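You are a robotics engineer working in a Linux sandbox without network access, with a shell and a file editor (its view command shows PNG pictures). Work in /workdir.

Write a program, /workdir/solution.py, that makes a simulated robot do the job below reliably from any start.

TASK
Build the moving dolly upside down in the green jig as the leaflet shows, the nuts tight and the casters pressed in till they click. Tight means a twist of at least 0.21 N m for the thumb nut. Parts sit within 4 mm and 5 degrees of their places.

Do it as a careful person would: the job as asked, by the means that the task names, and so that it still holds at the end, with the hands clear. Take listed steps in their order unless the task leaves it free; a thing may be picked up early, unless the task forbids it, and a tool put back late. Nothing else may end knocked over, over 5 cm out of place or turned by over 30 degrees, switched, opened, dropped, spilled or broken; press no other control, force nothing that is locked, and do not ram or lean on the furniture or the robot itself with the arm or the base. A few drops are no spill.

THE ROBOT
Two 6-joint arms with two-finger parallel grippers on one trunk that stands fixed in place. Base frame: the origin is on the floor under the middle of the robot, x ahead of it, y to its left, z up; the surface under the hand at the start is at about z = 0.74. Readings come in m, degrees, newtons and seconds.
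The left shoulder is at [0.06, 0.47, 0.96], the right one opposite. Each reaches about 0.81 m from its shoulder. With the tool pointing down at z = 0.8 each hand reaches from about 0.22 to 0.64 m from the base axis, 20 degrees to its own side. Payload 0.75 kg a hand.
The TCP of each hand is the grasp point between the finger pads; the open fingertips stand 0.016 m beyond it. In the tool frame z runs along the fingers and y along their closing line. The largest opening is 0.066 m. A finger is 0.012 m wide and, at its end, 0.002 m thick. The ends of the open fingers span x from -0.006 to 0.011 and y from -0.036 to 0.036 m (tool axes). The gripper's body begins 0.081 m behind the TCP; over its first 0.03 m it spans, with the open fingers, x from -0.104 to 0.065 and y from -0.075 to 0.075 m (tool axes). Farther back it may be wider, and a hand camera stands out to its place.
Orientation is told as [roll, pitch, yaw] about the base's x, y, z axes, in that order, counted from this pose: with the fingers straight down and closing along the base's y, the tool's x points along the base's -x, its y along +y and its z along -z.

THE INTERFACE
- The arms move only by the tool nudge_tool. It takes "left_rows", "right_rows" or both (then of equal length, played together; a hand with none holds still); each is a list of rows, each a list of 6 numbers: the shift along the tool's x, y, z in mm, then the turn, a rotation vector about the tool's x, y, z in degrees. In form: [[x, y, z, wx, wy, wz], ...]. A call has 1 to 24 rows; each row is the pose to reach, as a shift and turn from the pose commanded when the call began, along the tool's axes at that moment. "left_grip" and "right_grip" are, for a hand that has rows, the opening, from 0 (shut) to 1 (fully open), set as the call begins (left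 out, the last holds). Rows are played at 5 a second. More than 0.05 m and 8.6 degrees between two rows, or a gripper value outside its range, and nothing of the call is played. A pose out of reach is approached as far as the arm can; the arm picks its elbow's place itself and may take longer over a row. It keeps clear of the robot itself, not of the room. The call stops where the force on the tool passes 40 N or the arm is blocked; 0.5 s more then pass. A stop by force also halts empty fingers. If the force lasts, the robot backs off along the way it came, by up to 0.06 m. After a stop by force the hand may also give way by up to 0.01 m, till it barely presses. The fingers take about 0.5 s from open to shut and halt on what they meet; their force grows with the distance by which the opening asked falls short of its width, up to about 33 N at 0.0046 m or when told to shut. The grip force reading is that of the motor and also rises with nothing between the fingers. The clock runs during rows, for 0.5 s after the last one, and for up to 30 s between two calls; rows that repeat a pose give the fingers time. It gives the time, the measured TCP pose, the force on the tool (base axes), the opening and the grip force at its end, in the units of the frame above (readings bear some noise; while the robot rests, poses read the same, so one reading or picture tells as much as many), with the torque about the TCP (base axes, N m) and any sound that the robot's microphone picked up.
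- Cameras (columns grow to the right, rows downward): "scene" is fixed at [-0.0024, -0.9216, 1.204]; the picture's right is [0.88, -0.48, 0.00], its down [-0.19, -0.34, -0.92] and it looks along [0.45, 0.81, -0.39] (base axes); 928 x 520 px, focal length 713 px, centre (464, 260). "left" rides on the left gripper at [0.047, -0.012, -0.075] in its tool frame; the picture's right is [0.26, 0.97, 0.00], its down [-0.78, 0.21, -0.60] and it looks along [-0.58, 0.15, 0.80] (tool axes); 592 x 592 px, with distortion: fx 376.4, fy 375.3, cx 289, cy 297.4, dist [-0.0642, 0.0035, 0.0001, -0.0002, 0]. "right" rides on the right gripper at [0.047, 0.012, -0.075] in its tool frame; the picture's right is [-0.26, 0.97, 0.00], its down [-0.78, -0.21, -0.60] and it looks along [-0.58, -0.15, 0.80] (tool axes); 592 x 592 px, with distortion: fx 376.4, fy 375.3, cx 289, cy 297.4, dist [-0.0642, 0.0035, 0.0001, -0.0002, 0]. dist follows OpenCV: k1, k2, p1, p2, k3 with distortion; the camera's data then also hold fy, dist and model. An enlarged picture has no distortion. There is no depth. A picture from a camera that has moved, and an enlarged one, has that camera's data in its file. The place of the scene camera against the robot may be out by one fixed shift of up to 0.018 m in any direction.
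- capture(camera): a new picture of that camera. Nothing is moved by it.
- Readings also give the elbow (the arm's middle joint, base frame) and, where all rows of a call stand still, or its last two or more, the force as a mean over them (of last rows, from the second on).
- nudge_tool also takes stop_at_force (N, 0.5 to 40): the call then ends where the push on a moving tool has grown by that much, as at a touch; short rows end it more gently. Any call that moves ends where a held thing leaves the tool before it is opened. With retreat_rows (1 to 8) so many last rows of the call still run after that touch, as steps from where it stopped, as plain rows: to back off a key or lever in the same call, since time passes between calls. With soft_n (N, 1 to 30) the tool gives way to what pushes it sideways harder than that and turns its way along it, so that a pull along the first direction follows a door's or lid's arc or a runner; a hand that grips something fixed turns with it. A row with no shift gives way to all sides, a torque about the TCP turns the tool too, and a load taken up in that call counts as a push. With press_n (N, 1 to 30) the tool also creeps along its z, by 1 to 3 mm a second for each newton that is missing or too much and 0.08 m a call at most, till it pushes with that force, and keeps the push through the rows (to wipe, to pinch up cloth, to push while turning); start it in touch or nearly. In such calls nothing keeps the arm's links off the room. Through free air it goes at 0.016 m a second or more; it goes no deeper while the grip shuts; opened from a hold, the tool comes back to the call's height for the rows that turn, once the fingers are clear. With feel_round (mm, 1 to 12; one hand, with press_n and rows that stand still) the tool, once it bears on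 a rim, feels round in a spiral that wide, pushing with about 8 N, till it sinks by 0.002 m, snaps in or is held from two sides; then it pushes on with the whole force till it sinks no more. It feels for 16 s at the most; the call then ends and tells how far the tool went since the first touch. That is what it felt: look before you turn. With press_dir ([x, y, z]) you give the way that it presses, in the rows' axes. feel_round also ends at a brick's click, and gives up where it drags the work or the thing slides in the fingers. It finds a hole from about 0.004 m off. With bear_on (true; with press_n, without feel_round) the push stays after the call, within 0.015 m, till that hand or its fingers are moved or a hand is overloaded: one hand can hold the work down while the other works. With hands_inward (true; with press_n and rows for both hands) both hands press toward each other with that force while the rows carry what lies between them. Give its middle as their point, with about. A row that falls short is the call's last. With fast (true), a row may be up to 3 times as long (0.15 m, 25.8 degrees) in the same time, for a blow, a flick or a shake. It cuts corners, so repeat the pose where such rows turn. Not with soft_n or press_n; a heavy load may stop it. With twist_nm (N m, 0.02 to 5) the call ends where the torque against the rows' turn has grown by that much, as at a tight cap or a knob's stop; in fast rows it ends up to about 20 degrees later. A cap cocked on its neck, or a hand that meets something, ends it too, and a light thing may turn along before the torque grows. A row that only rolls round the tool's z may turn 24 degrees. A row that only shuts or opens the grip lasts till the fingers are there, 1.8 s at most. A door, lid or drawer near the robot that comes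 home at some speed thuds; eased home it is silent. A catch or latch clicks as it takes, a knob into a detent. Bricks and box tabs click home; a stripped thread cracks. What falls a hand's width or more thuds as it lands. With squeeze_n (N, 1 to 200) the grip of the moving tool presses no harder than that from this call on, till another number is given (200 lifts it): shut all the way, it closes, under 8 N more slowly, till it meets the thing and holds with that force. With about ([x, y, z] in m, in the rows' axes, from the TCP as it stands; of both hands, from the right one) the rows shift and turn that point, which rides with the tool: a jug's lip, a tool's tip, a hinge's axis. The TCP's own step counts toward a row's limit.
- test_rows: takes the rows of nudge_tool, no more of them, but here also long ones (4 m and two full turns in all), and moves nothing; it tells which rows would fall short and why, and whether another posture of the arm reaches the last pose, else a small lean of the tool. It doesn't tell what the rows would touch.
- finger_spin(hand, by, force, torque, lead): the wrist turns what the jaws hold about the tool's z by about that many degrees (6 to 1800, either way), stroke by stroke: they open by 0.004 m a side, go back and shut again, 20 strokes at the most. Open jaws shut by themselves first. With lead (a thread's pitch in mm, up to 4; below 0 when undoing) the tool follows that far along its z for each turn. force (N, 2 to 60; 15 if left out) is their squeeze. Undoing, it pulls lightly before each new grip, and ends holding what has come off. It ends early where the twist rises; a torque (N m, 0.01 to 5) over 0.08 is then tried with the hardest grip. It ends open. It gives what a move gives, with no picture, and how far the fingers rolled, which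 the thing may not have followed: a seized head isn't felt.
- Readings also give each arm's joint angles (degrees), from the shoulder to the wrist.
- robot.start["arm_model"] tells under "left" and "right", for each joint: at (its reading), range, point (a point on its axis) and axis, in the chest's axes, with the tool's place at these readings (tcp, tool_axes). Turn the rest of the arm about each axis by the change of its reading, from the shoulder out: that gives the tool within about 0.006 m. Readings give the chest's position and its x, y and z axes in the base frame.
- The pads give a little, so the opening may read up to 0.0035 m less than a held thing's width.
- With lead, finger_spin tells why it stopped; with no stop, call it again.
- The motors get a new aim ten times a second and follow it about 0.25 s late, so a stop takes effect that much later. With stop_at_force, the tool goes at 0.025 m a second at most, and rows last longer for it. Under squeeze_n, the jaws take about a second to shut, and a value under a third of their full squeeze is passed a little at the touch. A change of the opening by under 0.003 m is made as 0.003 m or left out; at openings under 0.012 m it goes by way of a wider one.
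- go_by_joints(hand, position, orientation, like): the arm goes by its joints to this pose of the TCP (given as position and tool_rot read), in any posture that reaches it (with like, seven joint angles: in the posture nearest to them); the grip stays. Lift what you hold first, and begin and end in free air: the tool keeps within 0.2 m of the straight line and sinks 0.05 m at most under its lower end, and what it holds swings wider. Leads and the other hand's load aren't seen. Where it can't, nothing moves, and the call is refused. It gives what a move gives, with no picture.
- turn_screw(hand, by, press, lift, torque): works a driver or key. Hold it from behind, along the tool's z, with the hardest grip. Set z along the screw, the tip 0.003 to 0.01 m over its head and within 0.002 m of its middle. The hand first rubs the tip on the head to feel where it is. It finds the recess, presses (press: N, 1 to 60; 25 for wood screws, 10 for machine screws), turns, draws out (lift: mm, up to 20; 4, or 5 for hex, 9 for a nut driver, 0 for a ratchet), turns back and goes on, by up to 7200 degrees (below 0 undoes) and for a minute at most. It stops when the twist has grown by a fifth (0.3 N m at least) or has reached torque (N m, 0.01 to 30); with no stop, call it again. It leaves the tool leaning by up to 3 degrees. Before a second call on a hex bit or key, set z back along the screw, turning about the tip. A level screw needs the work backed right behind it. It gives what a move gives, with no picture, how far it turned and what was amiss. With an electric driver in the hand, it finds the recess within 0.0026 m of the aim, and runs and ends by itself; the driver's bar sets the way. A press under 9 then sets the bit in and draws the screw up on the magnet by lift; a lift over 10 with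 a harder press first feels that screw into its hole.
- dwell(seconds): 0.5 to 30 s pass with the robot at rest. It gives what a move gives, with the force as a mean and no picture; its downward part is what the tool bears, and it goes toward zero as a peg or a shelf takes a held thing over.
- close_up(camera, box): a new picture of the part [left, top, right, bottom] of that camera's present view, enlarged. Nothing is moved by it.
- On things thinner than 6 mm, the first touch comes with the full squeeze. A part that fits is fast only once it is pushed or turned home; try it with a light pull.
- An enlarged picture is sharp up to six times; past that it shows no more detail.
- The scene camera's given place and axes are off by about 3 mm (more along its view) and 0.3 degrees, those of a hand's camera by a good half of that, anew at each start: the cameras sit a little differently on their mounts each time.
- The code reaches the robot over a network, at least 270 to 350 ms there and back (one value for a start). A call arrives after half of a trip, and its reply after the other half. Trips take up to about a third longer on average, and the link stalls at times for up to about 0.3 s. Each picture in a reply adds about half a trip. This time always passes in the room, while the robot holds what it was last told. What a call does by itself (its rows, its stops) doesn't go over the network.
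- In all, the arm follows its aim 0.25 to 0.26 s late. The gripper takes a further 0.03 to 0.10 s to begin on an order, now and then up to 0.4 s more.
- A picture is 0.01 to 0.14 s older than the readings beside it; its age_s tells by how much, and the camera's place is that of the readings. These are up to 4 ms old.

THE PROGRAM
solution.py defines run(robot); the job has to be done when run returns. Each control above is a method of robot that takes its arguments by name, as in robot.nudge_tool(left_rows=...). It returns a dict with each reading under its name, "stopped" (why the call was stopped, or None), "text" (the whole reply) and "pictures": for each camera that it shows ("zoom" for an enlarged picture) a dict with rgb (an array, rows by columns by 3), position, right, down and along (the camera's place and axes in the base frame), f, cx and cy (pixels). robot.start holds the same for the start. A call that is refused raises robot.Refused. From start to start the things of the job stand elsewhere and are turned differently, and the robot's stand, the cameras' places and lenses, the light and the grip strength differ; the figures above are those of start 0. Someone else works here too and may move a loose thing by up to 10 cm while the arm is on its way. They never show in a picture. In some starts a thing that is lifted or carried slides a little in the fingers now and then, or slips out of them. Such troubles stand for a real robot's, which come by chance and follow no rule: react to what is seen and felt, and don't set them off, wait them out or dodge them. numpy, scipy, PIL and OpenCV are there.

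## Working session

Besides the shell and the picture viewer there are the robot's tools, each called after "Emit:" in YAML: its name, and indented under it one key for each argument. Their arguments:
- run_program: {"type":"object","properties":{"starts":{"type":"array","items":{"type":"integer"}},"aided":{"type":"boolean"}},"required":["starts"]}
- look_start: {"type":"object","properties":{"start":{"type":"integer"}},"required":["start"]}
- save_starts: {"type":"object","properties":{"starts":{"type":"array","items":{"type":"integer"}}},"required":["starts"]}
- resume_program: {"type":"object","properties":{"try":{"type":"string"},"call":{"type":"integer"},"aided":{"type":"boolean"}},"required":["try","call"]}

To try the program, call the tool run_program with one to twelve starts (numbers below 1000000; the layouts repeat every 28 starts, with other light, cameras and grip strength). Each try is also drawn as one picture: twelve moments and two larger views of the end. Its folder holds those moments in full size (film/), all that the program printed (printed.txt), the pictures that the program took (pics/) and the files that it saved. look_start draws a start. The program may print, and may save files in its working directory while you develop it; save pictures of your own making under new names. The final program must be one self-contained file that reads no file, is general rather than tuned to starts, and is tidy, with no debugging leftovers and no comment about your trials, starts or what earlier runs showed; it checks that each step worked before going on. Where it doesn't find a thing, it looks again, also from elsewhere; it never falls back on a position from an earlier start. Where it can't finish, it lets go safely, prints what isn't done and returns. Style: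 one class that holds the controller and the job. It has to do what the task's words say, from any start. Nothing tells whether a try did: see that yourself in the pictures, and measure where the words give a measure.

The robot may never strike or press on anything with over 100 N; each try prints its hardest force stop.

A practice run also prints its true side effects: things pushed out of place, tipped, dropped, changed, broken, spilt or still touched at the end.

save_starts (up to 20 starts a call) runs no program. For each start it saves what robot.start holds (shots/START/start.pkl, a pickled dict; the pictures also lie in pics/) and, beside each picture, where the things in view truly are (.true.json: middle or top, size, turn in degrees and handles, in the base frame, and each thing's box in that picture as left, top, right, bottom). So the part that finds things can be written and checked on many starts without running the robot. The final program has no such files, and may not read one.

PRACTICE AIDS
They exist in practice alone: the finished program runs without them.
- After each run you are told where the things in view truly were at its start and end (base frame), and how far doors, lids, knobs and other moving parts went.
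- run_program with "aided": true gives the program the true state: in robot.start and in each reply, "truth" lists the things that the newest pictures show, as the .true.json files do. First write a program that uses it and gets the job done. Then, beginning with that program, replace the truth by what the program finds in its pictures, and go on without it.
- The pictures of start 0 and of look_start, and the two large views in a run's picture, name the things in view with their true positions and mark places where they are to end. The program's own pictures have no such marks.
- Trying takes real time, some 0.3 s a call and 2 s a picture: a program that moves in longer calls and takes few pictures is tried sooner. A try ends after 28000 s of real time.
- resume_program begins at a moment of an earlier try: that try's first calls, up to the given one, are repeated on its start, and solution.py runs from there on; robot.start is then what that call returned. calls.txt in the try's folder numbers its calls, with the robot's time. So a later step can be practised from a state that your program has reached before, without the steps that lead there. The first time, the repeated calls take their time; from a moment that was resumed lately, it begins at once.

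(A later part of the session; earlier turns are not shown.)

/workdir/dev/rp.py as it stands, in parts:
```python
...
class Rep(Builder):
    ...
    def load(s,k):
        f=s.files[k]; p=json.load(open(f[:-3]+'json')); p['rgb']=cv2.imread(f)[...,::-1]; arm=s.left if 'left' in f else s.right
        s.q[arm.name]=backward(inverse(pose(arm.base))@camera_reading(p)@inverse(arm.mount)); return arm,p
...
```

```bash
cd /workdir; sed -n 60,280p dev/src/e_class.py; sed -n 540,935p dev/src/e_class.py
```

```text
                              tables=[np.log([135, 115, 100])])
        arm.mount = inverse(pose(base) @ forward(self.joints(arm))) @ camera_reading(start["pictures"][name])
        arm.fingers = inverse(arm.mount)
        return arm

    def call(self, control, **arguments):
        try:
            reply = getattr(self.robot, control)(**arguments)
        except self.robot.Refused as refusal:
            raise Trouble(f"{control} was refused: {refusal}") from refusal
        if "left_position" in reply:
            self.reading = reply
        return reply

    def joints(self, arm):
        """The arm's joints, from their own readings and from the finer reading of the tool."""
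        coarse = rad(self.reading[arm.name + "_joint angles"])[[0, 1, 3, 4, 5, 6]]
        coarse[[0, 3, 5]] *= -arm.side
        axes = Rotation.from_euler("xyz", self.reading[arm.name + "_tool_rot"], degrees=True).as_matrix()
        tool = pose(1000 * np.array(self.reading[arm.name + "_position"]) - arm.base, axes * [-1, 1, -1])

        def miss(joints):
            return step_to(forward(joints), tool) / np.r_[[0.12] * 3, rad([0.04] * 3)]

        rates = slopes(miss, coarse, [1e-5] * 6)
        return coarse - np.linalg.solve(rates.T @ rates + np.eye(6) / rad(0.15) ** 2, rates.T @ miss(coarse))

    def tool(self, arm):
        return tool_frame(arm, self.joints(arm))

    def opening(self, arm):
        return 1000 * self.reading[arm.name + "_width"]

    def anchor(self, arm):
        """Tells the arm outright to stay where it is, so that its command is known again."""
        joints = self.joints(arm)
        arm.sent = joints - sag(joints)
        frame, like = forward(arm.sent), np.degrees(arm.sent)
        like[[0, 3, 5]] *= -arm.side
        angles = Rotation.from_matrix(frame[:3, :3] * [-1, 1, -1]).as_euler("xyz", degrees=True)
        self.call("go_by_joints", hand=arm.name, position=((frame[:3, 3] + arm.base) / 1000).tolist(),
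                  orientation=angles.tolist(), like=np.insert(like, 2, 0).tolist())

    def send(self, arm, commands, grip=None, **options):
        """Plays joint commands as rows. Returns the last reply."""
        if grip is not None:
            options[arm.name + "_grip"] = float(np.clip(grip / WIDE, 0, 1))
        rows = []
        for command in commands:
            last = rows[-1] if rows else arm.sent
            step = step_to(forward(command), forward(last))
            parts = int(max(norm(step[:3]) / 46, norm(step[3:]) / rad(24 if options.get("fast") else 8))) + 1
            rows += list(np.linspace(last, command, parts + 1)[1:])
        for first in range(0, len(rows), 24):
            batch = np.array(rows[first:first + 24])
            relative = inverse(forward(arm.sent)) @ forward(batch)
            turns = np.degrees(turn_vector(relative[:, :3, :3]))
            options[arm.name + "_rows"] = np.c_[relative[:, :3, 3], turns].tolist()
            reply = self.call("nudge_tool", **options)
            arm.sent = batch[-1]
            if reply["stopped"] or "out of reach" in reply["text"]:
                self.anchor(arm)
                if "twist_nm" in options:
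                    break
                raise Trouble(f"the {arm.name} arm was stopped: {reply['stopped'] or 'out of reach'}")
        return reply

    def play(self, arm, path, grip=None, pause=0, rest=1, lead=0.8, **options):
        """Moves through postures, leading each joint by its sag and friction."""
        commands, extreme = [], self.joints(arm)
        for joints in path:
            change = joints - extreme
            onward = (change * arm.way > 0) | (np.abs(change) > rad(0.05))
            arm.way, extreme = np.where(onward, np.sign(change), arm.way), np.where(onward, joints, extreme)
            commands.append(joints - sag(joints) + lead * FRICTION * arm.way + arm.trim)
        commands = np.clip(commands, LOWEST, HIGHEST + rad(2))
        return self.send(arm, [arm.sent] * pause + list(commands) + [commands[-1]] * rest, grip, **options)

    def glide(self, arm, frame, stride=8.0, grip=None, **options):
        """Moves the tool along a straight line."""
        start = self.tool(arm)
        step = step_to(frame, start)
        count = int(max(norm(step[:3]), 200 * norm(step[3:])) / stride) + 1
        frames = moved(start, np.arange(1, count + 1)[:, None] / count * step)
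        return self.play(arm, joints_for(arm, frames), grip, **options)

    def ramp(self, arm, tool, pivot, opening, up=Z):
        """A way down to a pose on which the hand also swings a little about a point.

        The swing keeps all large joints sliding, so that their friction cannot deflect that point.
        Returns the postures as a function of heights and of a step to the side.
        """
        def frames(swings, heights, aside):
            return moved(moved(pose(pivot), aside), np.concatenate(np.broadcast_arrays(
                heights[:, None] * up, np.clip(heights, 0, 20)[:, None] * swings), -1)) @ pose(-pivot) @ tool

        swings = rad(0.22) * circle(1, 0, sides=12)
        start, end = (frames(swings, np.array([height]), np.zeros(6)) for height in (18.0, 0.0))
        change = np.abs(joints_for(arm, start) - joints_for(arm, end))[:, :3] / rad([0.9, 1.8, 1.8])
        room = np.minimum(hand_gap(self.room(), start, opening), 4)
        best = swings[np.argmin(strain(joints_for(arm, start)) / 4 - 3 * np.minimum(change, 1.3).min(1) - room)]
        return lambda heights, aside=np.zeros(6): joints_for(arm, frames(best, np.array(heights, float), aside))

    def follow(self, arm, path, gain=0.8, **options):
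        """Plays a path that ends in free air and learns how far the arm falls short; if far, it starts afresh."""
        self.play(arm, path, **options)
        self.note("follow", step_to(self.tool(arm), tool_frame(arm, path[-1])))
        if norm(step_to(self.tool(arm), tool_frame(arm, path[-1]))[:3]) > 12:
            self.anchor(arm)
            arm.trim = np.zeros(6)
            self.glide(arm, tool_frame(arm, path[-1]), 4)
        arm.trim = arm.trim + gain * (path[-1] - self.joints(arm))

    def room(self, *without):
        """The relief of all that stands on the table."""
        things = [thing for thing in self.things if not among(thing, without + tuple(arm.held for arm in self.arms))]
        key = [(id(thing), thing.frame.tobytes()) for thing in things]
        self.rooms = [entry for entry in self.rooms if entry[0] != key][-1:] + [
            next((entry for entry in self.rooms if entry[0] == key), None) or (key, relief(things))]
        return self.rooms[-1][1]

    def gaps(self, arm, tools, opening):
        """The clearance of the hand, and of what it holds, at each pose."""
        room = self.room()
        gaps = hand_gap(room, tools, opening)
        if arm.held:
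            gaps = np.minimum(gaps, clearance(room, carry(tools @ arm.inside, arm.held.form.hull)).min(1))
        return gaps

    def go(self, arm, goal, grip=None):
        """Moves to a posture by a way that clears the room."""
        start, opening = self.joints(arm), max(grip or 0, self.opening(arm))
        count = int(np.abs(goal - start).max() / rad(2)) + 3
        line = tool_frame(arm, np.linspace(start, goal, count))
        points = HAND_POINTS + opening * HAND_WAYS
        if arm.held:
            points = np.r_[points, carry(arm.inside, arm.held.form.hull)]
        lowest = carry(line, points)[..., 2].min(1)
        inward = unit((arm.shoulder + arm.errors[:3] - line[:, :3, 3]) * [1, 1, 0])
        bulge = np.sin(np.linspace(0, np.pi, count))[:, None].clip(0) ** 0.5 * inward
        wanted = min(15, self.gaps(arm, line[[0, -1]], opening).min() - 1)
        best = -np.inf, None
        for floor, pull in DETOURS:
            high = shifted(line, np.maximum(floor - lowest, 0)[:, None] * Z + pull * bulge)
            way = np.r_[[start], np.clip(joints_for(arm, high), LOWEST, HIGHEST), [goal]]
            fine = self.paced(arm, way, 7)
            gaps = self.gaps(arm, tool_frame(arm, fine), opening)
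            from_ends = np.minimum(np.arange(len(fine)), np.arange(len(fine))[::-1])
            spare = (gaps - np.minimum(15, wanted + 2 * from_ends)).min()
            if spare > best[0] + 1:
                best = spare, way, gaps.min()
            if spare >= 0:
                break
        if best[2] < min(wanted, 2):
            raise Trouble(f"the {arm.name} arm has no clear way")
        arm.trim = np.zeros(6)
        self.play(arm, self.paced(arm, best[1], 28 if arm.held else 38), grip)

    @staticmethod
    def paced(arm, way, stride):
        """Postures along a way, a row apart, starting and ending gently."""
        frames = tool_frame(arm, way)
        steps = step_to(frames[1:], frames[:-1])
        effort = np.maximum(norm(steps[:, :3], axis=1), 290 * norm(steps[:, 3:], axis=1))
        effort = np.maximum(effort, 200 * np.abs(np.diff(way, axis=0)).max(1)) + 1e-6
        done = np.r_[0, np.cumsum(effort)]
        speed = np.ones(int(done[-1] / stride) + 2)
        speed[[0, -1]] = 0.5
        marks = np.cumsum(speed) / speed.sum() * done[-1]
        return np.stack([np.interp(marks, done, column) for column in way.T], 1)

    # ------------------------------------------------------------ looking

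    def look(self, arm):
        picture = self.call("capture", camera=arm.name)["pictures"][arm.name]
        view = develop(picture)
        view.joints, view.opening, view.arm = self.joints(arm), self.opening(arm), arm.name
        self.mount_view(arm, view)
        view.table = table_colour(view, np.median(arm.tables, 0))
        arm.tables.append(view.table)
        return view

    def mount_view(self, arm, view):
        """Gives a view its place and masks the fingers and the leaflet."""
        fingers = [part(side, view.opening).corners for part in (finger_blade, finger_root) for side in (-1, 1)]
        margin = 3 if arm.sightings else 14
        view.blind = view.outside | silhouette(seen_from(view, inverse(arm.fingers)), fingers, margin)
        view.frame = camera_frame(arm, view.joints)
        view.backdrop = silhouette(view, [carry(thing.frame, thing.form.corners) for thing in self.all("leaflet")], 0)

    def vantage(self, arm, target, distance, along=-Z, roll=None):
        """A posture, clear of everything, from which the camera shows the target between the fingertips and the top."""
        count, along = 2000, unit(np.asarray(along, float))
        sight = unit(along + 0.5 * self.dice.standard_normal((count, 3)) * self.dice.random((count, 1)))
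        farther = 1 + 0.6 * self.dice.random(count) ** 3
        axes = about(sight, self.dice.uniform(-np.pi, np.pi, count)) @ swing(unit(np.array([0, -0.33, 1])), sight)
        tools = pose(target - distance * farther[:, None] * sight, axes) @ arm.fingers
        joints = joints_for(arm, tools)
        cost = strain(joints) + 12 * (1 - sight @ along) + 5 * farther + 0.3 * np.abs(joints - self.joints(arm)).max(1)
        if roll is not None:
            cost += 2 * (joints[:, 5] - roll) ** 2
        for group in np.array_split(np.argsort(cost), 10):
            good = group[(self.gaps(arm, tools[group], WIDE) > 15) & (cost[group] < 40)]
            if len(good):
                return joints[good[0]]
        raise Trouble(f"the {arm.name} arm cannot get a view")

    def view_of(self, arm, target, distance, along=-Z, roll=None):
        self.go(arm, self.vantage(arm, np.asarray(target, float), distance, along, roll), None if arm.held else WIDE)
        return self.look(arm)

    def park(self, arm):
        rest = rad([10 * arm.side, -35, 125, 0, 85, 0])
        if np.abs(self.joints(arm) - rest).max() > rad(5):
            self.go(arm, rest)

    def use(self, arm):
        """Gets the other arm out of the way."""
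        self.park(self.left if arm is self.right else self.right)

    def sight_jig(self, arm, view):
        found = refine(thing.form, thing.frame, views, spread, near, slack=0.7 * (len(views) > 1))
        self.note("refit", thing.kind, found.quality, found.count, found.frame, step_to(found.frame, thing.frame))
        return found

    # ------------------------------------------------------------ handling

    def choose(self, thing, goals, fitting, toll, lenient=False, without=()):
        """The next move of a thing towards its goals, each stop on the way costing a toll.

        Returns the arm, the tool's pose on the thing, the grip's width and where the move may end; or None.
        """
        grips, turns, room = GRIPS[thing.kind], SYMMETRY[thing.kind], self.room(thing, *without)
        count, own, caster = len(grips.costs), np.tile(grips.costs, 2), thing.kind == "caster"

        def table(frames, options=np.arange(2 * count), lenient=False):
            turned, columns = varied(frames, turns), []
            for k, arm in enumerate(self.arms):
                mine = options[options // count == k] % count
                columns.append(efforts(arm, room, turned, grips.poses[mine], grips.widths[mine], caster, lenient))
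                columns[-1][np.ix_(np.abs(turned[:, 2, 1]) < 0.9, grips.purposes[mine] == "shift")] = np.inf
            return np.hstack(columns).reshape(len(frames), len(turns), -1)

        first = table(thing.frame[None], lenient=lenient)[0] + own
        last = 2 * table(goals).min((0, 1)) + own + np.where(fitting & np.tile(grips.purposes != "fit", 2), np.inf, 0)
        rest = last.copy()
        if np.isfinite(first.min()) and (first + last).min() > toll + 2:
            few = np.union1d(*(np.argsort(cost)[:None if caster else 60] for cost in (first.min(0), last)))
            stops = np.r_[self.holes(thing), self.parking(thing, 120000 // len(few) // len(turns))]
            raised = stops[:, 2, 3:] > 33
            between = table(stops, few).min(1) + 1.5 * raised if len(stops) else np.full((1, len(few)), np.inf)
            for _ in range(3):
                via = between + toll + (between + own[few] + rest[few]).min(1, keepdims=True)
                rest[few] = np.minimum(last[few], via.min(0))
        self.note("plans", (first + last).min(), (first + rest).min(), lenient, len(without))
        if not np.isfinite((first + rest).min()):
            return None
        way, option = np.unravel_index((first + rest).argmin(), first.shape)
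        if rest[option] < last[option]:
            goals = stops[via[:, np.searchsorted(few, option)] < rest[option] + 0.5]
        return self.arms[option // count], turns[way] @ grips.poses[option % count], grips.widths[option % count], goals

    def parking(self, thing, count, rests=None):
        """Some poses in which a thing can be laid down for a while, away from the table's edges and the leaflet."""
        room, others, frames = self.room(thing), self.known(thing), []
        inner = cv2.erode(np.uint8(self.table), np.ones((13 if thing.form.long else 25,) * 2, np.uint8)) > 0
        rests = rests_of(thing.kind) if rests is None else rests
        for _ in range(5000):
< truncated lines 269-348 >
...f.opening(arm) < arm.width + 5

    def check_hold(self, arm):
        """Measures how the held thing sits in the fingers, where it may have swung or slid. Returns the view."""
        thing, view = arm.held, self.look(arm)
        tool = view.frame @ arm.fingers
        thing.frame = tool @ arm.inside
        if self.opening(arm) < 2:
            arm.held = None
            raise Trouble(f"the {thing.kind} has slipped out")

        def fitted(frame):
            return refine(thing.form, frame, [view], loose(2, 2, 3, 3), reaches=(14, 9, 5, 3))

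        def merit(found):
            return found.quality - 0.06 * norm(found.frame[:3, 2] - thing.frame[:3, 2]) + 0.02 * (found is fits[0])

        fits = [fitted(thing.frame)]
        fits += map(fitted, tool @ slips(thing.form) @ arm.inside if fits[0].quality < 0.64 else ())
        fits += map(fitted, thing.frame @ SLIDES if thing.form.long else ())
        found = max(fits, key=merit)
        self.note("held", thing.kind, self.opening(arm), found.quality, found.count, found.frame, step_to(found.frame, thing.frame))
        thing.score = found.quality * self.holding(arm)
        if found.quality > SEEN:
            thing.frame, arm.inside = found.frame, inverse(tool) @ found.frame
        return view

    def awkwardness(self, arm, frames):
        """How hard it is for an arm to have the thing it holds at each of some poses."""
        return efforts(arm, self.room(), frames, inverse(arm.inside)[None], np.array([arm.width]), lenient=True)[:, 0]

    def bring(self, arm, goals, height):
        """Carries the held thing to some height above the easiest of its goals. Returns that goal."""
        frames = varied(goals, SYMMETRY[arm.held.kind])
        travel = np.abs(joints_for(arm, frames @ inverse(arm.inside)) - self.joints(arm)).max(1)
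        cost = self.awkwardness(arm, frames) + 0.05 * travel
        self.note("bring", cost.min(), frames[cost.argmin()])
        if not np.isfinite(cost.min()):
            raise Trouble(f"the {arm.held.kind} cannot be brought to its place in this grip")
        goal = frames[cost.argmin()]
        self.go(arm, joints_for(arm, shifted(goal, height * Z) @ inverse(arm.inside)))
        return goal

    def let_go(self, arm):
        """Opens the fingers and lifts them clear."""
        thing, tool = arm.held, self.tool(arm)
        thing.frame, arm.held = tool @ arm.inside, None
        self.grip(arm, self.jaw_gap(thing, tool, max(arm.width, self.opening(arm))))
        up, low = self.way_out(thing, tool)
        self.glide(arm, shifted(tool, (low + 25) * up))

    def set_down(self, arm, goals):
        """Lays the held thing down, or stands it in a hole, and sees how it has come to rest."""
        thing = arm.held
        goal = self.bring(arm, goals, 32)
        view = self.check_hold(arm)
        if thing.kind == "caster" and any(norm(goal[:3, 3] - mouth - DROP * Z) < 1 for mouth in self.mouths()):
            goal = self.lower_in(arm, self.offset(view, goal[:3, 3]) @ goal, STEM - DROP)
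            self.glide(arm, goal @ inverse(arm.inside), 2)
            goal = shifted(goal, -DROP * Z)
        else:
            way = self.ramp(arm, goal @ inverse(arm.inside), goal[:3, 3], arm.width)
            self.follow(arm, way([26, 20, 14, 8]))
            if thing.score > SEEN:
                self.play(arm, way([5, 2, 0, -2]))
        self.let_go(arm)
        thing.frame = goal
        found = self.near(thing, [self.look(arm)])
        if found.score > SURE:
            thing.frame, thing.score = found.frame, found.score
        else:
            self.relocate(thing)

    def fetch(self, thing, goals, fitting=True):
        """Gets a thing into a hand that can take it to one of the goals, by way of stops if need be."""
        for toll in (5, 7, 9, 12, 20, 40, 40):
            if thing.score < SURE:
                self.relocate(thing)
            if fitting and self.make_room(thing, goals[0]):
                continue
            if thing.form.long and thing.frame[2, 2] < 0.85 and goals[0, 2, 2] > 0.9:
                self.roll_back(thing)
                continue
            move = self.choose(thing, goals, fitting, toll) or self.choose(thing, goals, fitting, toll, lenient=True)
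            if not move and self.free(thing, goals, fitting):
                raise Trouble(f"the {thing.kind} was hemmed in")
            if not move:
                break
            arm, grip, width, ends = move
            self.note("fetch", thing.kind, arm.name, grip, width, ends[0])
            self.pick(arm, thing, grip, width)
            if ends is goals:
                return arm
            self.set_down(arm, ends)
        raise Stuck(f"no arm can take the {thing.kind} where it has to go")

    def put(self, thing, places):
        if not len(places):
            raise Stuck(f"there is no room for the {thing.kind}")
        self.set_down(self.fetch(thing, places, fitting=False), places)

    def roll_back(self, bar):
        """Sets a toppled bar down on its edge, so that it tips back onto its underside."""
        self.put(bar, self.parking(bar, 40, varied(rests_of(bar.kind), rolled(bar.kind, [45, -45]))))

    def stow(self, thing):
        """Puts a loose thing somewhere else, a caster in the rack."""
        for places in (self.holes(thing), self.parking(thing, 30)):
            away = (norm(places[:, :2, 3] - thing.frame[:2, 3], axis=1) > 70) & (places[:, 2, 3] < 33)
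            with suppress(Stuck):
                return self.put(thing, places[away])
        raise Stuck(f"the {thing.kind} cannot be cleared away")

    def clear_away(self, thing, *waiting):
        """Stows a thing, if that can be done, while another waits for it. Returns whether it was."""
        self.note("clear", thing.kind, thing.frame)
        before, self.waiting = self.waiting, self.waiting + waiting
        try:
            self.persist(self.stow, thing, patience=5)
        except (Lost, Stuck):
            return False
        finally:
            self.waiting = before
        return True

    def make_room(self, thing, seat):
        """Clears away what lies on a thing, at its seat or, for a bar, in the jig. Returns whether it did."""
        cleared, reach = False, thing.form.size + 160
        for other in self.loose_things():
            if other is not thing and any(touching(other, frame[:3, 3], reach) for frame in (thing.frame, seat)):
                room = relief([other])
                raised = np.maximum(carry(thing.frame, thing.form.points) + 3 * Z, [-np.inf, -np.inf, 1])
                on_it = clearance(room, raised).min() < 0 and middle_of(other)[2] > middle_of(thing)[2]
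                at_seat = clearance(room, carry(seat, thing.form.points)).min() < 6
                in_jig = (np.abs(other.frame[:2, 3]) < JIG.corners[:, :2].max(0)).all()
                if on_it or at_seat or in_jig and thing.form.long and not other.form.long:
                    cleared |= self.clear_away(other, thing)
        return cleared

    def free(self, thing, goals, fitting):
        """Clears away a neighbour that keeps the hands from a thing. Returns whether it did."""
        others = [other for other in self.loose_things()
                  if not among(other, (thing, *self.waiting)) and gap_between(thing, other) < 70]
        others = sorted(others, key=lambda other: gap_between(thing, other))[:min(3, 4 - len(self.waiting))]
        others.sort(key=lambda other: not self.choose(thing, goals, fitting, 5, True, (other,)))
        return any(self.clear_away(other, thing) for other in others)

    def offset(self, view, point, *without):
        """The small move by which a view shows the jig and what is built in it displaced, near a point."""
        built = [thing for thing in self.visible(*without) if thing.home is not None and touching(thing, point, 130)]
        near = [thing for thing in self.visible() if not among(thing, built) and touching(thing, point, 200)]
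        spread = pivoted(loose(0.8, 0.5, 0.15, 0.2), point)
        found = refine(joined(built), np.eye(4), [view], spread, near, reaches=(8, 4, 3))
        self.note("offset", found.quality, found.count, step_to(found.frame @ pose(point), pose(point)))
        return found.frame if found.quality > SEEN and found.count > 40 else np.eye(4)

    def standing(self, arm, goal):
        """How far the held thing's feet are from where they would be at a goal, along the goal's axes."""
        self.check_hold(arm)
        self.note("over", step_to(arm.held.frame, goal))
        if arm.held.score < SEEN:
            raise Trouble(f"the {arm.held.kind} is not seen in the fingers")
        feet = feet_of(arm.held.kind)
        return carry(inverse(goal) @ arm.held.frame, feet) - feet

    def lower_in(self, arm, goal, depth):
        """Feels for guides that begin some depth above a goal until the held thing is in. Returns the goal as felt."""
        thing, first = arm.held, arm.inside
        guides, drift = guesses_at_guides(thing.kind, self.dice), np.zeros(2)
        entry, limit = shifted(goal, depth * Z), rad(6 if thing.kind == "caster" and arm.width != 27 else 25)
        for attempt in range(16):
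            swung = norm(arm.inside[:3, 2] - first[:3, 2]) > limit
            if thing.score < SEEN or swung or self.awkwardness(arm, entry[None])[0] > 99:
                break
            aim = best_aim(guides)
            aside = np.r_[goal[:2, :2] @ (aim[:2] - drift), 0, 0, 0, aim[2]]
            way = self.ramp(arm, entry @ inverse(arm.inside), entry[:3, 3], arm.width)
            self.follow(arm, way([6, 14, 17, 14, 11] if attempt else [22, 18, 14, 11], aside))
            self.follow(arm, way([9, 7, 5], aside), 0.6)
            for heights in ([3, 1, -1, -2.5, -4], [-5.5, -7]):
                self.play(arm, way(heights, aside))
                feet = self.standing(arm, goal)
                sunk, landed = depth - feet[:, 2].max(), feet.mean(0)[:2]
                self.note("tap", aim * [1, 1, 57.3], landed, sunk, feet[-1, 2] - feet[0, 2])
                level = thing.frame[2, 2] > (0.82 if thing.kind == "washer" else 0.97)
                if sunk > 2.5 and norm(landed - aim[:2]) < 4 and level:
                    return goal @ pose(np.r_[landed, 0], about(Z, (feet[-1, 1] - feet[0, 1]) / 200))
                if sunk < 0.3 and heights[-1] > -5:
                    break
            learn_from_miss(guides, feet)
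            drift = np.clip(drift + 0.4 * (landed - aim[:2]), -2, 2)
        raise Trouble(f"the {thing.kind} does not go in")

    def work_down(self, arm, goal, enough):
        """Brings the held thing down its guides to near enough its goal, rocking it where it catches."""
        self.glide(arm, shifted(goal, -1.5 * Z) @ inverse(arm.inside), 4)
        for radius in (2, 3.5, 5, 5, 7, 0):
            height = self.standing(arm, goal)[:, 2].max()
            if height < enough:
                return
            tool, angle = shifted(goal, (height - 1) * Z) @ inverse(arm.inside), np.arange(18) * 0.7 + radius
            path = joints_for(arm, shifted(tool, radius * np.c_[np.cos(angle), np.sin(angle), 0 * angle]))
            self.play(arm, path + pushing(arm, path[0], -2 * Z, tool[:3, 3]))
            self.glide(arm, shifted(goal, max(height - 8, -1.5) * Z) @ inverse(arm.inside), 4)
            if step_to(self.tool(arm) @ arm.inside, goal)[2] < height - 5:
                self.glide(arm, shifted(goal, -1.5 * Z) @ inverse(arm.inside), 4)
        raise Trouble(f"the {arm.held.kind} does not go down")

    def withdraw(self, arm):
        """Gets a hand clear after trouble, with what it holds set down."""
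        thing = arm.held
        if thing and not self.holding(arm):
            self.grip(arm, 0)
        if thing and self.opening(arm) < 2:
            thing.frame, thing.score, arm.held = self.tool(arm) @ arm.inside, 0.0, None
        if arm.held:
            self.glide(arm, shifted(self.tool(arm), np.clip(140 - spot(self.tool(arm), TIP)[2], 0, 45) * Z), 5)
            self.check_hold(arm)
            as_it_is = pose(np.zeros(3), SPINS[:, :3, :3] @ thing.frame[:3, :3])
            as_it_is = shifted(as_it_is, -carry(as_it_is[0], thing.form.corners)[:, 2].min() * Z)
            holes = self.holes(thing)
            holes = holes[(norm(holes[:, :2, 3] - thing.frame[:2, 3], axis=1) > 20) & (thing.score > SEEN)]
            anyhow = self.parking(thing, 100, as_it_is)
            for places in (self.parking(thing, 100), holes, anyhow, shifted(anyhow, 4 * Z), shifted(anyhow, 15 * Z)):
                if len(places) and self.awkwardness(arm, varied(places, SYMMETRY[thing.kind])).min() < 12:
                    break
            self.set_down(arm, places)
        elif spot(self.tool(arm), TIP)[2] < 130:
            self.grip(arm, min(self.opening(arm) + 10, WIDE))
            exits = shifted(self.tool(arm), 60 * unit(np.outer([0.2, 1, 3, 9], Z) - self.tool(arm)[:3, 2]))
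            free = np.isfinite(strain(joints_for(arm, exits))) * np.minimum(self.gaps(arm, exits, WIDE), 8)
            self.glide(arm, exits[free.argmax()])

    def persist(self, step, thing, *arguments, patience=9):
        """Does a step with a thing; after trouble, finds that thing again and starts over."""
        again = False
        while True:
            try:
                if again:
                    for arm in self.arms:
                        self.withdraw(arm)
                    if thing.home is not None:
                        thing.frame = thing.home
                        return None
                    self.relocate(thing, doubtful=thing.setbacks > 1)
                return step(thing, *arguments)
            except (Trouble, *NUMERICAL) as trouble:
                self.note("TROUBLE", trouble)
                print(f"Setback with a {thing.kind}: {trouble}.")
                thing.setbacks += 1
                again, patience = True, patience - {Lost: 9, Stuck: 5}.get(type(trouble), 1)
                if patience <= 0 or self.reading["t"] > TIME_ALLOWED:
                    raise

    def lay(self, thing, seat, depth, fall=0):
        """Lays a thing into guides whose mouth is some depth above its seat; it may slide down the last bit."""
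        if not self.seated(thing, seat):
            goal, depth = shifted(seat, fall * Z), depth - fall
            arm = self.fetch(thing, goal[None])
            goal = self.bring(arm, goal[None], depth + 24)
            felt = self.lower_in(arm, self.offset(self.check_hold(arm), goal[:3, 3]) @ goal, depth)
            self.work_down(arm, pose(felt[:3, 3], thing.frame[:3, :3]) if fall else felt, min(depth / 2.2, 5))
            self.let_go(arm)
            thing.frame = shifted(felt, -fall * Z)
            self.confirm(arm, thing, seat)
        thing.home, thing.frame = seat, moved(seat, self.miss(thing, seat) * [1, 1, 0, 0, 0, 1])

    @staticmethod
    def miss(thing, seat):
        """The step from a seat to a thing, as far as its symmetry tells."""
```

```bash
cd /workdir; sed -n 1078,1199p dev/src/e_class.py; cat dev/rp.py; ls runs/048_start91 runs/048_start79; cat runs/048_start79/printed.txt | tail -20; tail -20 runs/048_start91/calls.txt | cut -c1-250
```

```text
    # ------------------------------------------------------------ casters

    def press_in(self, caster, seat):
        """Stands a caster in its socket and pushes it straight down, harder and harder, until it clicks."""
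        arm = self.fetch(caster, seat[None])
        self.bring(arm, seat[None], STEM + 24)
        seen = self.offset(self.check_hold(arm), seat[:3, 3]) @ seat
        seen = self.lower_in(arm, seen, STEM)
        self.glide(arm, seen @ inverse(arm.inside), 3)
        self.check_hold(arm)
        posture = joints_for(arm, seen @ inverse(arm.inside))
        per_newton = pushing(arm, posture, -Z, seen[:3, 3])
        for force in range(4, 37, 3):
            reply = self.play(arm, [posture + force * per_newton])
            self.note("press", force, reply[arm.name + "_ft_force"], step_to(self.tool(arm) @ arm.inside, seen))
            if "snap" in reply["text"] or "click" in reply["text"]:
                caster.home = seat
            if caster.home is not None or norm(reply[arm.name + "_ft_force"]) > 34:
                break
        self.play(arm, [posture + share * force * per_newton for share in (0.7, 0.4, 0.2, 0)])
        self.let_go(arm)
        caster.frame = seen
        if caster.home is None:
            raise Trouble("the caster does not click in")
        self.confirm(arm, caster, seat)

    # ------------------------------------------------------------ the job

    def mount(self, kind, seat, step, *arguments):
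        """Builds in one part; if the nearest will not do, it turns to another."""
        for tries_left in range(3, -1, -1):
            try:
                self.persist(step, self.spare(kind, seat), seat, *arguments)
                self.note("DONE", kind)
                return
            except Trouble:
                if not tries_left or self.reading["t"] > TIME_ALLOWED:
                    raise
                for arm in self.arms:
                    self.withdraw(arm)

    def measure(self, *kinds):
        """Looks at the jig from its four corners and notes where the parts of some kinds lie in it."""
        views, parts = [], [thing for thing in self.visible() if thing.kind in GRIPS and thing.home is not None]
        for x, y in ((1, 1), (-1, 1), (-1, -1), (1, -1)):
            arm, corner = self.left if y > 0 else self.right, np.array([PITCH_X * x, RAIL_Y * y, 30])
            self.use(arm)
            views.append(self.view_of(arm, corner, 230, [0.15 - 0.15 * x, -0.3 * y, -1]))
            views[-1].frame = inverse(self.offset(views[-1], corner, *parts)) @ views[-1].frame
        for thing in parts:
            if thing.kind in kinds:
                spread = loose(1.5, 0.2, 0.1, 0.7) if thing.form.long else loose(2, 1.5, 2, 4)
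                found = self.refit(thing, best_views(views, thing.form, thing.frame, 3) or views, spread)
                self.note("measured", thing.kind, found.quality, step_to(found.frame, thing.home))
                if found.quality > SURE and thing.form.long:
                    thing.frame = found.frame
                if found.quality > SURE and norm(step_to(found.frame, thing.home)[:3]) > 4.5:
                    print(f"A {thing.kind} seems to be out of its place.")

    def studs(self, height):
        """Seats on the studs, the one hardest to reach first."""
        places = [spot(board.frame, [x, 0, 0]) for board in self.all("board") for x in (-RAIL_Y, RAIL_Y)]
        studs = np.array([spot(rail.frame, [x, 0, 0]) for rail in self.all("rail") for x in (-PITCH_X, PITCH_X)])
        places = [(place + studs[norm(studs - place, axis=1).argmin()]) / 2 for place in places]
        return [pose([x, y, height]) for x, y, _ in sorted(places, key=lambda place: -place[0] - 2 * place[1])]

    def lay_bars(self):
        for kind, y in (("rail", -RAIL_Y), ("slat", 0), ("rail", RAIL_Y)):
            self.mount(kind, pose([0, y, JIG_TOP]), self.lay, 7.7)
        self.measure("rail", "slat")

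    def lay_boards(self):
        for side in (1, -1):
            ends = sorted((max(carry(rail.frame, np.outer([-1, 1], [PITCH_X, 0, BAR])), key=lambda end: side * end[0])
                           for rail in self.all("rail")), key=lambda end: end[1])
            seat = pose(np.r_[np.mean(ends, 0)[:2], JIG_TOP + BAR], about(Z, np.arctan2(*(ends[1] - ends[0])[1::-1])))
            self.mount("board", seat, self.lay, STUD - BAR)
            self.measure("rail", "slat", "board")

    def lay_washers(self):
        for holder in self.all("holder"):
            pegs = carry(holder.frame, np.array([[x, 0, 17] for x in PEGS]))
            for thing in self.loose_things():
                if thing.kind != "washer" and depth_in(thing, pegs).max() > -13:
                    self.clear_away(thing)
        for seat in self.studs(SEATED - NUT - 1):
            self.mount("washer", seat, self.lay, JIG_TOP + STUD - seat[2, 3] + 1, 6)

    def screw_nuts(self):
        for seat in self.studs(SEATED):
            self.mount("nut", seat, self.screw_on)
        self.measure("board")

    def press_casters(self):
        for place in sorted(self.sockets(), key=lambda place: -place[0] - 2 * place[1]):
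            self.mount("caster", pose(place, about(Z, -np.pi / 2)), self.press_in)
        self.measure("board", "nut", "caster")

    def build(self):
        """Does the leaflet's steps in their order and leaves the hands clear."""
        steps = {"finding the parts": self.survey, "the rails and the slat": self.lay_bars,
                 "the boards": self.lay_boards, "the washers": self.lay_washers,
                 "the nuts": self.screw_nuts, "the casters": self.press_casters}
        try:
            for name, step in list(steps.items()):
                step()
                del steps[name]
            print("The dolly is built.")
        except (Trouble, *NUMERICAL) as trouble:
            self.note("FAILED", trouble)
            print(f"Stopped: {trouble}. Not done: {'; '.join(steps)}.")
        for arm in self.arms:
            for step in (self.withdraw, self.withdraw, self.park):
                try:
                    step(arm)
                except (Trouble, *NUMERICAL) as trouble:
                    print(f"While clearing the hands: {trouble}.")


def run(robot):
    Builder(robot).build()
"""replay of the first views of a clean run: rp.replay('042_start61') -> builder, views, remaining pictures"""
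import sys; sys.path.insert(0,'/workdir/dev')
from harness import *
import glob,json
class Rep(Builder):
    loud=True
    def __init__(s,run):
        n=int(run.split('start')[1]); st=pickle.load(open(f'/workdir/shots/{n}/start.pkl','rb'))
        s.files=[f for f in sorted(glob.glob(f'/workdir/runs/{run}/pics/*.png'),key=lambda f:int(os.path.basename(f).split('_')[0])) if not os.path.basename(f).startswith('000')]
        s.q={}; super().__init__(SimpleNamespace(start=st)); s.k=0
    def note(s,*w):
        if s.loud and w[0] not in('jig','fingers'): print(*map(fmt,w))
    def joints(s,arm): return s.q[arm.name] if arm.name in s.q else super().joints(arm)
    def opening(s,arm): return 66
    def anchor(s,arm): pass
    def go(s,*a): pass
    def vantage(s,*a): pass
    def park(s,arm): pass
    def load(s,k):
        f=s.files[k]; p=json.load(open(f[:-3]+'json')); p['rgb']=cv2.imread(f)[...,::-1]; arm=s.left if 'left' in f else s.right
        s.q[arm.name]=backward(inverse(pose(arm.base))@camera_reading(p)@inverse(arm.mount)); return arm,p
    def call(s,control,camera): arm,p=s.load(s.k); s.k+=1; assert arm.name==camera; return {'pictures':{camera:p}}
    def view(s,k):
        s.k=k; v=s.look(s.left if 'left' in s.files[k] else s.right); v.n=k; return v
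if __name__=='__main__':
    b=Rep(sys.argv[1]); V=b.first_views(); b.take_stock(V); print(b.k,len(b.files))
    b.rooms=[]; b.robot=None
    for v in V: v.odds={}
    pickle.dump((vars(b),V),open(f'/workdir/runs/{sys.argv[1]}/rep.pkl','wb'))
def cached(run):
    d,V=pickle.load(open(f'/workdir/runs/{run}/rep.pkl','rb')); b=Rep.__new__(Rep); vars(b).update(d)
    for t in b.things:
        if t.kind in FORMS: t.form=FORMS[t.kind]
    for k,v in enumerate(V): v.n=k
    return b,V
runs/048_start79:
calls.txt
film
film.png
pics
printed.txt
rep.pkl
solution.py

runs/048_start91:
calls.txt
film
film.png
pics
printed.txt
solution.py
Setback with a board: the board is not where it was.
Setback with a caster: the caster does not go in.
Setback with a caster: the fingers missed the caster.
Setback with a caster: no arm can take the caster where it has to go.
Setback with a caster: no arm can take the caster where it has to go.
Setback with a caster: no arm can take the caster where it has to go.
Setback with a caster: no arm can take the caster where it has to go.
Setback with a caster: no arm can take the caster where it has to go.
Setback with a caster: no arm can take the caster where it has to go.
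Setback with a caster: no arm can take the caster where it has to go.
Setback with a caster: no arm can take the caster where it has to go.
Setback with a caster: no arm can take the caster where it has to go.
Setback with a caster: no arm can take the caster where it has to go.
Stopped: no arm can take the caster where it has to go. Not done: the casters.
241 507.5 s nudge_tool
242 507.8 s capture
243 511.8 s nudge_tool
244 514.9 s nudge_tool
245 515.2 s capture
246 518.0 s nudge_tool
247 518.3 s capture
248 527.9 s nudge_tool
249 533.5 s nudge_tool
250 534.7 s nudge_tool
251 535.0 s capture
252 537.2 s nudge_tool
253 539.0 s nudge_tool
254 540.6 s nudge_tool
255 542.0 s nudge_tool
256 544.2 s nudge_tool
257 544.5 s capture
258 554.6 s nudge_tool
259 560.2 s nudge_tool
260 562.8 s nudge_tool
```

View /workdir/runs/048_start79/film.png

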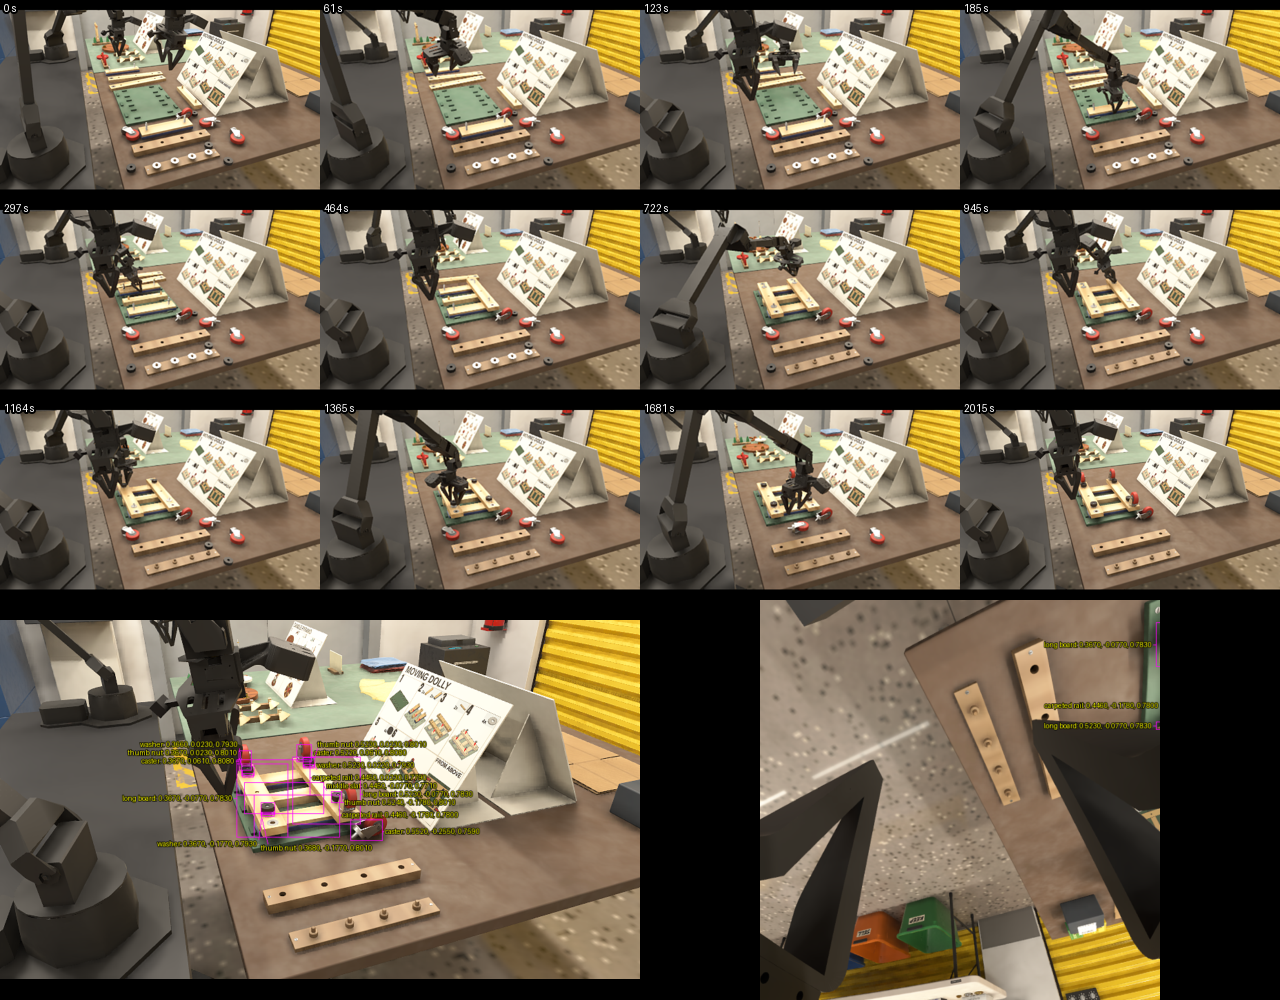

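```bash
cd /workdir; sed -n 521,536p dev/src/e_class.py; sed -n 581,668p dev/src/e_class.py; grep -n "DETOURS" dev/src/*.py; cat > /tmp/q91.py <<'E'
import sys; sys.path.insert(0,'/workdir/dev')
from rp import *
b=Rep('048_start91')
for k in range(len(b.files)-6,len(b.files)):
    arm,p=b.load(k); print(b.files[k][-14:],np.degrees(b.q[arm.name]).round(1), np.round(p['position'],3))
E
python3 /tmp/q91.py; (python3 dev/rp.py 048_start91 > /tmp/r91.txt 2>&1 &)
```

```text
    def loose_things(self):
        return [thing for thing in self.things if thing.kind in GRIPS and thing.home is None]

    def spare(self, kind, seat):
        """A loose thing of a kind, near a seat and well seen; it is looked for afresh if none is known."""
        def rank(thing):
            away = norm(thing.frame[:2, 3] - seat[:2, 3])
            return away > ON_STUD, thing.setbacks, thing.score < SURE, away

        known = [thing for thing in self.loose_things() if thing.kind == kind]
        return min(known, key=rank) if known else self.discover(kind)

    def discover(self, kind):
        found = self.locate(kind)
        return self.add(kind, found.frame, score=found.score)

    def parking(self, thing, count, rests=None):
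        """Some poses in which a thing can be laid down for a while, away from the table's edges and the leaflet."""
        room, others, frames = self.room(thing), self.known(thing), []
        inner = cv2.erode(np.uint8(self.table), np.ones((13 if thing.form.long else 25,) * 2, np.uint8)) > 0
        rests = rests_of(thing.kind) if rests is None else rests
        for _ in range(5000):
            frame = shifted(rests[self.dice.integers(len(rests))], self.dice.uniform([-160, -420, 0], [180, 400, 0]))
            if (len(frames) < count and inner[cell_of(carry(frame, thing.form.corners))].all()
                    and not touching(self.all("leaflet")[0], frame[:3, 3], 85)):
                level = resting_height(room, thing.form, frame)
                if level is not None:
                    frame = shifted(frame, level * Z)
                    if level < 1 or level > 30 and plausible(thing.form, frame, others) == 1:
                        frames.append(frame)
        return np.array(frames).reshape(-1, 4, 4)

    def sockets(self):
        boards = [board for board in self.all("board") if board.home is not None]
        return [spot(board.frame, [x, 0, BOARD]) for board in boards for x in (-SOCKET_Y, SOCKET_Y)]

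    def mouths(self):
        """The holes that take a caster: those of the rack and, once the nuts are on, the sockets."""
        places = [spot(rack.frame, [x, 0, RACK_TOP]) for rack in self.all("rack") for x in RACK_HOLES]
        return places + self.sockets() * (sum(nut.home is not None for nut in self.all("nut")) == COUNTS["nut"])

    def holes(self, thing):
        """Poses from which a thing, if it is a caster, can drop into a free hole."""
        frames = varied(pose(np.reshape(self.mouths(), (-1, 3)) + DROP * Z), SPINS)
        body = thing.form.hull[thing.form.hull[:, 2] >= 0]
        return frames[(thing.kind == "caster") & (clearance(self.room(thing), carry(frames, body)).min(1) > 6)]

    def jaw_gap(self, thing, tool, width):
        """The opening that leaves as much room outside the fingers as inside."""
        openings = np.minimum(width + np.array([5, 7, 10, 14, 30 if thing.kind == "caster" else 14]), WIDE)
        outside = hand_gap(self.room(thing), np.tile(tool, (len(openings), 1, 1)), openings)
        return openings[np.argmax(np.minimum((openings - width) / 2, outside + 1 + (outside > 3.5) * 15))]

    @staticmethod
    def way_out(thing, tool):
        """The direction in which open fingers leave a thing, and how far they have to go."""
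        if thing.form.long:
            return unit(Z - tool[2, 1] * tool[:3, 1]), 14
        up = -tool[:3, 2] if thing.kind == "caster" else unit(Z - tool[2, 1] * tool[:3, 1])
        return up, ((carry(thing.frame, thing.form.corners) - spot(tool, TIP)) @ up).max()

    def pick(self, arm, thing, grip, width):
        """Takes a thing, lifts it and measures how it sits in the fingers."""
        self.use(arm)
        tool = thing.frame @ grip
        up, low = self.way_out(thing, tool)
        heights = low + np.arange(10, 110, 5)
        hovers = shifted(tool, heights[:, None] * up)
        cramped = np.maximum(8 - self.gaps(arm, hovers, WIDE), 0)
        high = heights[np.argmin(np.abs(heights - low - 25) / 10 + strain(joints_for(arm, hovers)) / 3 + 3 * cramped)]
        self.go(arm, joints_for(arm, shifted(tool, high * up)), WIDE)
        spread = loose(2, 1.5, 3, 3) if thing.kind == "caster" else loose(2, 0.5, 0.7, 2)
        found = self.refit(thing, [self.look(arm)], spread)
        if found.quality < SURE:
            raise Trouble(f"the {thing.kind} is not where it was")
        thing.frame = found.frame
        tool = thing.frame @ grip
        opening = self.jaw_gap(thing, tool, width)
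        way = self.ramp(arm, tool, spot(tool, TIP), opening, up)
        self.follow(arm, way(np.linspace(high, low + 6, 5)[1:]), grip=opening)
        self.follow(arm, way(np.linspace(low + 6, 7, 4 + int(low / 12))[1:]))
        self.follow(arm, way([4, 1.5, 0]))
        if thing.kind == "washer" and spot(grip, TIP)[2] > -1:
            self.play(arm, way([-1.5, -3]))
        self.grip(arm, 0)
        self.note("closed", self.opening(arm), self.reading[arm.name + "_gripper_force"], step_to(tool, self.tool(arm)))
        arm.held, arm.inside, arm.width = thing, inverse(self.tool(arm)) @ thing.frame, width
        if not self.holding(arm):
            arm.held = None
            self.grip(arm, opening)
            self.glide(arm, shifted(tool, high * up))
            raise Trouble(f"the fingers missed the {thing.kind}")
        for other in self.loose_things():
            other.score *= other is thing or gap_between(thing, other) > 2
        self.glide(arm, shifted(tool, 30 * (Z if thing.kind == "caster" else up)), 5)
        self.check_hold(arm)

    def grip(self, arm, opening, **options):
        self.send(arm, [arm.sent] * 2, opening, **options)

    def holding(self, arm):
        return arm.width - 6 < self.opening(arm) < arm.width + 5

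    def check_hold(self, arm):
dev/src/e_class.py:15:DETOURS = ((0, 0), (45, 0), (75, 0), (75, 60), (105, 0), (105, 70), (145, 0), (145, 70), (145, 140), (210, 120))
dev/src/e_class.py:202:        for floor, pull in DETOURS:
s/277_left.png [ -34.9   38.1   69.9  -23.6   50.4 -140.9] [0.53 0.09 0.98]
s/279_left.png [-49.6  14.3 111.8 -29.3  26.3 -84.3] [0.31 0.08 0.98]
/282_right.png [ 29.1   5.7 117.3  27.   50.6  19.7] [ 0.31 -0.24  0.98]
/284_right.png [14.1 33.8 78.4 36.4 67.7 57.8] [ 0.52 -0.24  0.98]
/289_right.png [  41.1   19.8  152.4  -96.5   44.8 -165.5] [ 0.28 -0.35  0.81]
/295_right.png [  35.8   17.1  152.   -99.7   43.9 -166. ] [ 0.3  -0.36  0.82]
```

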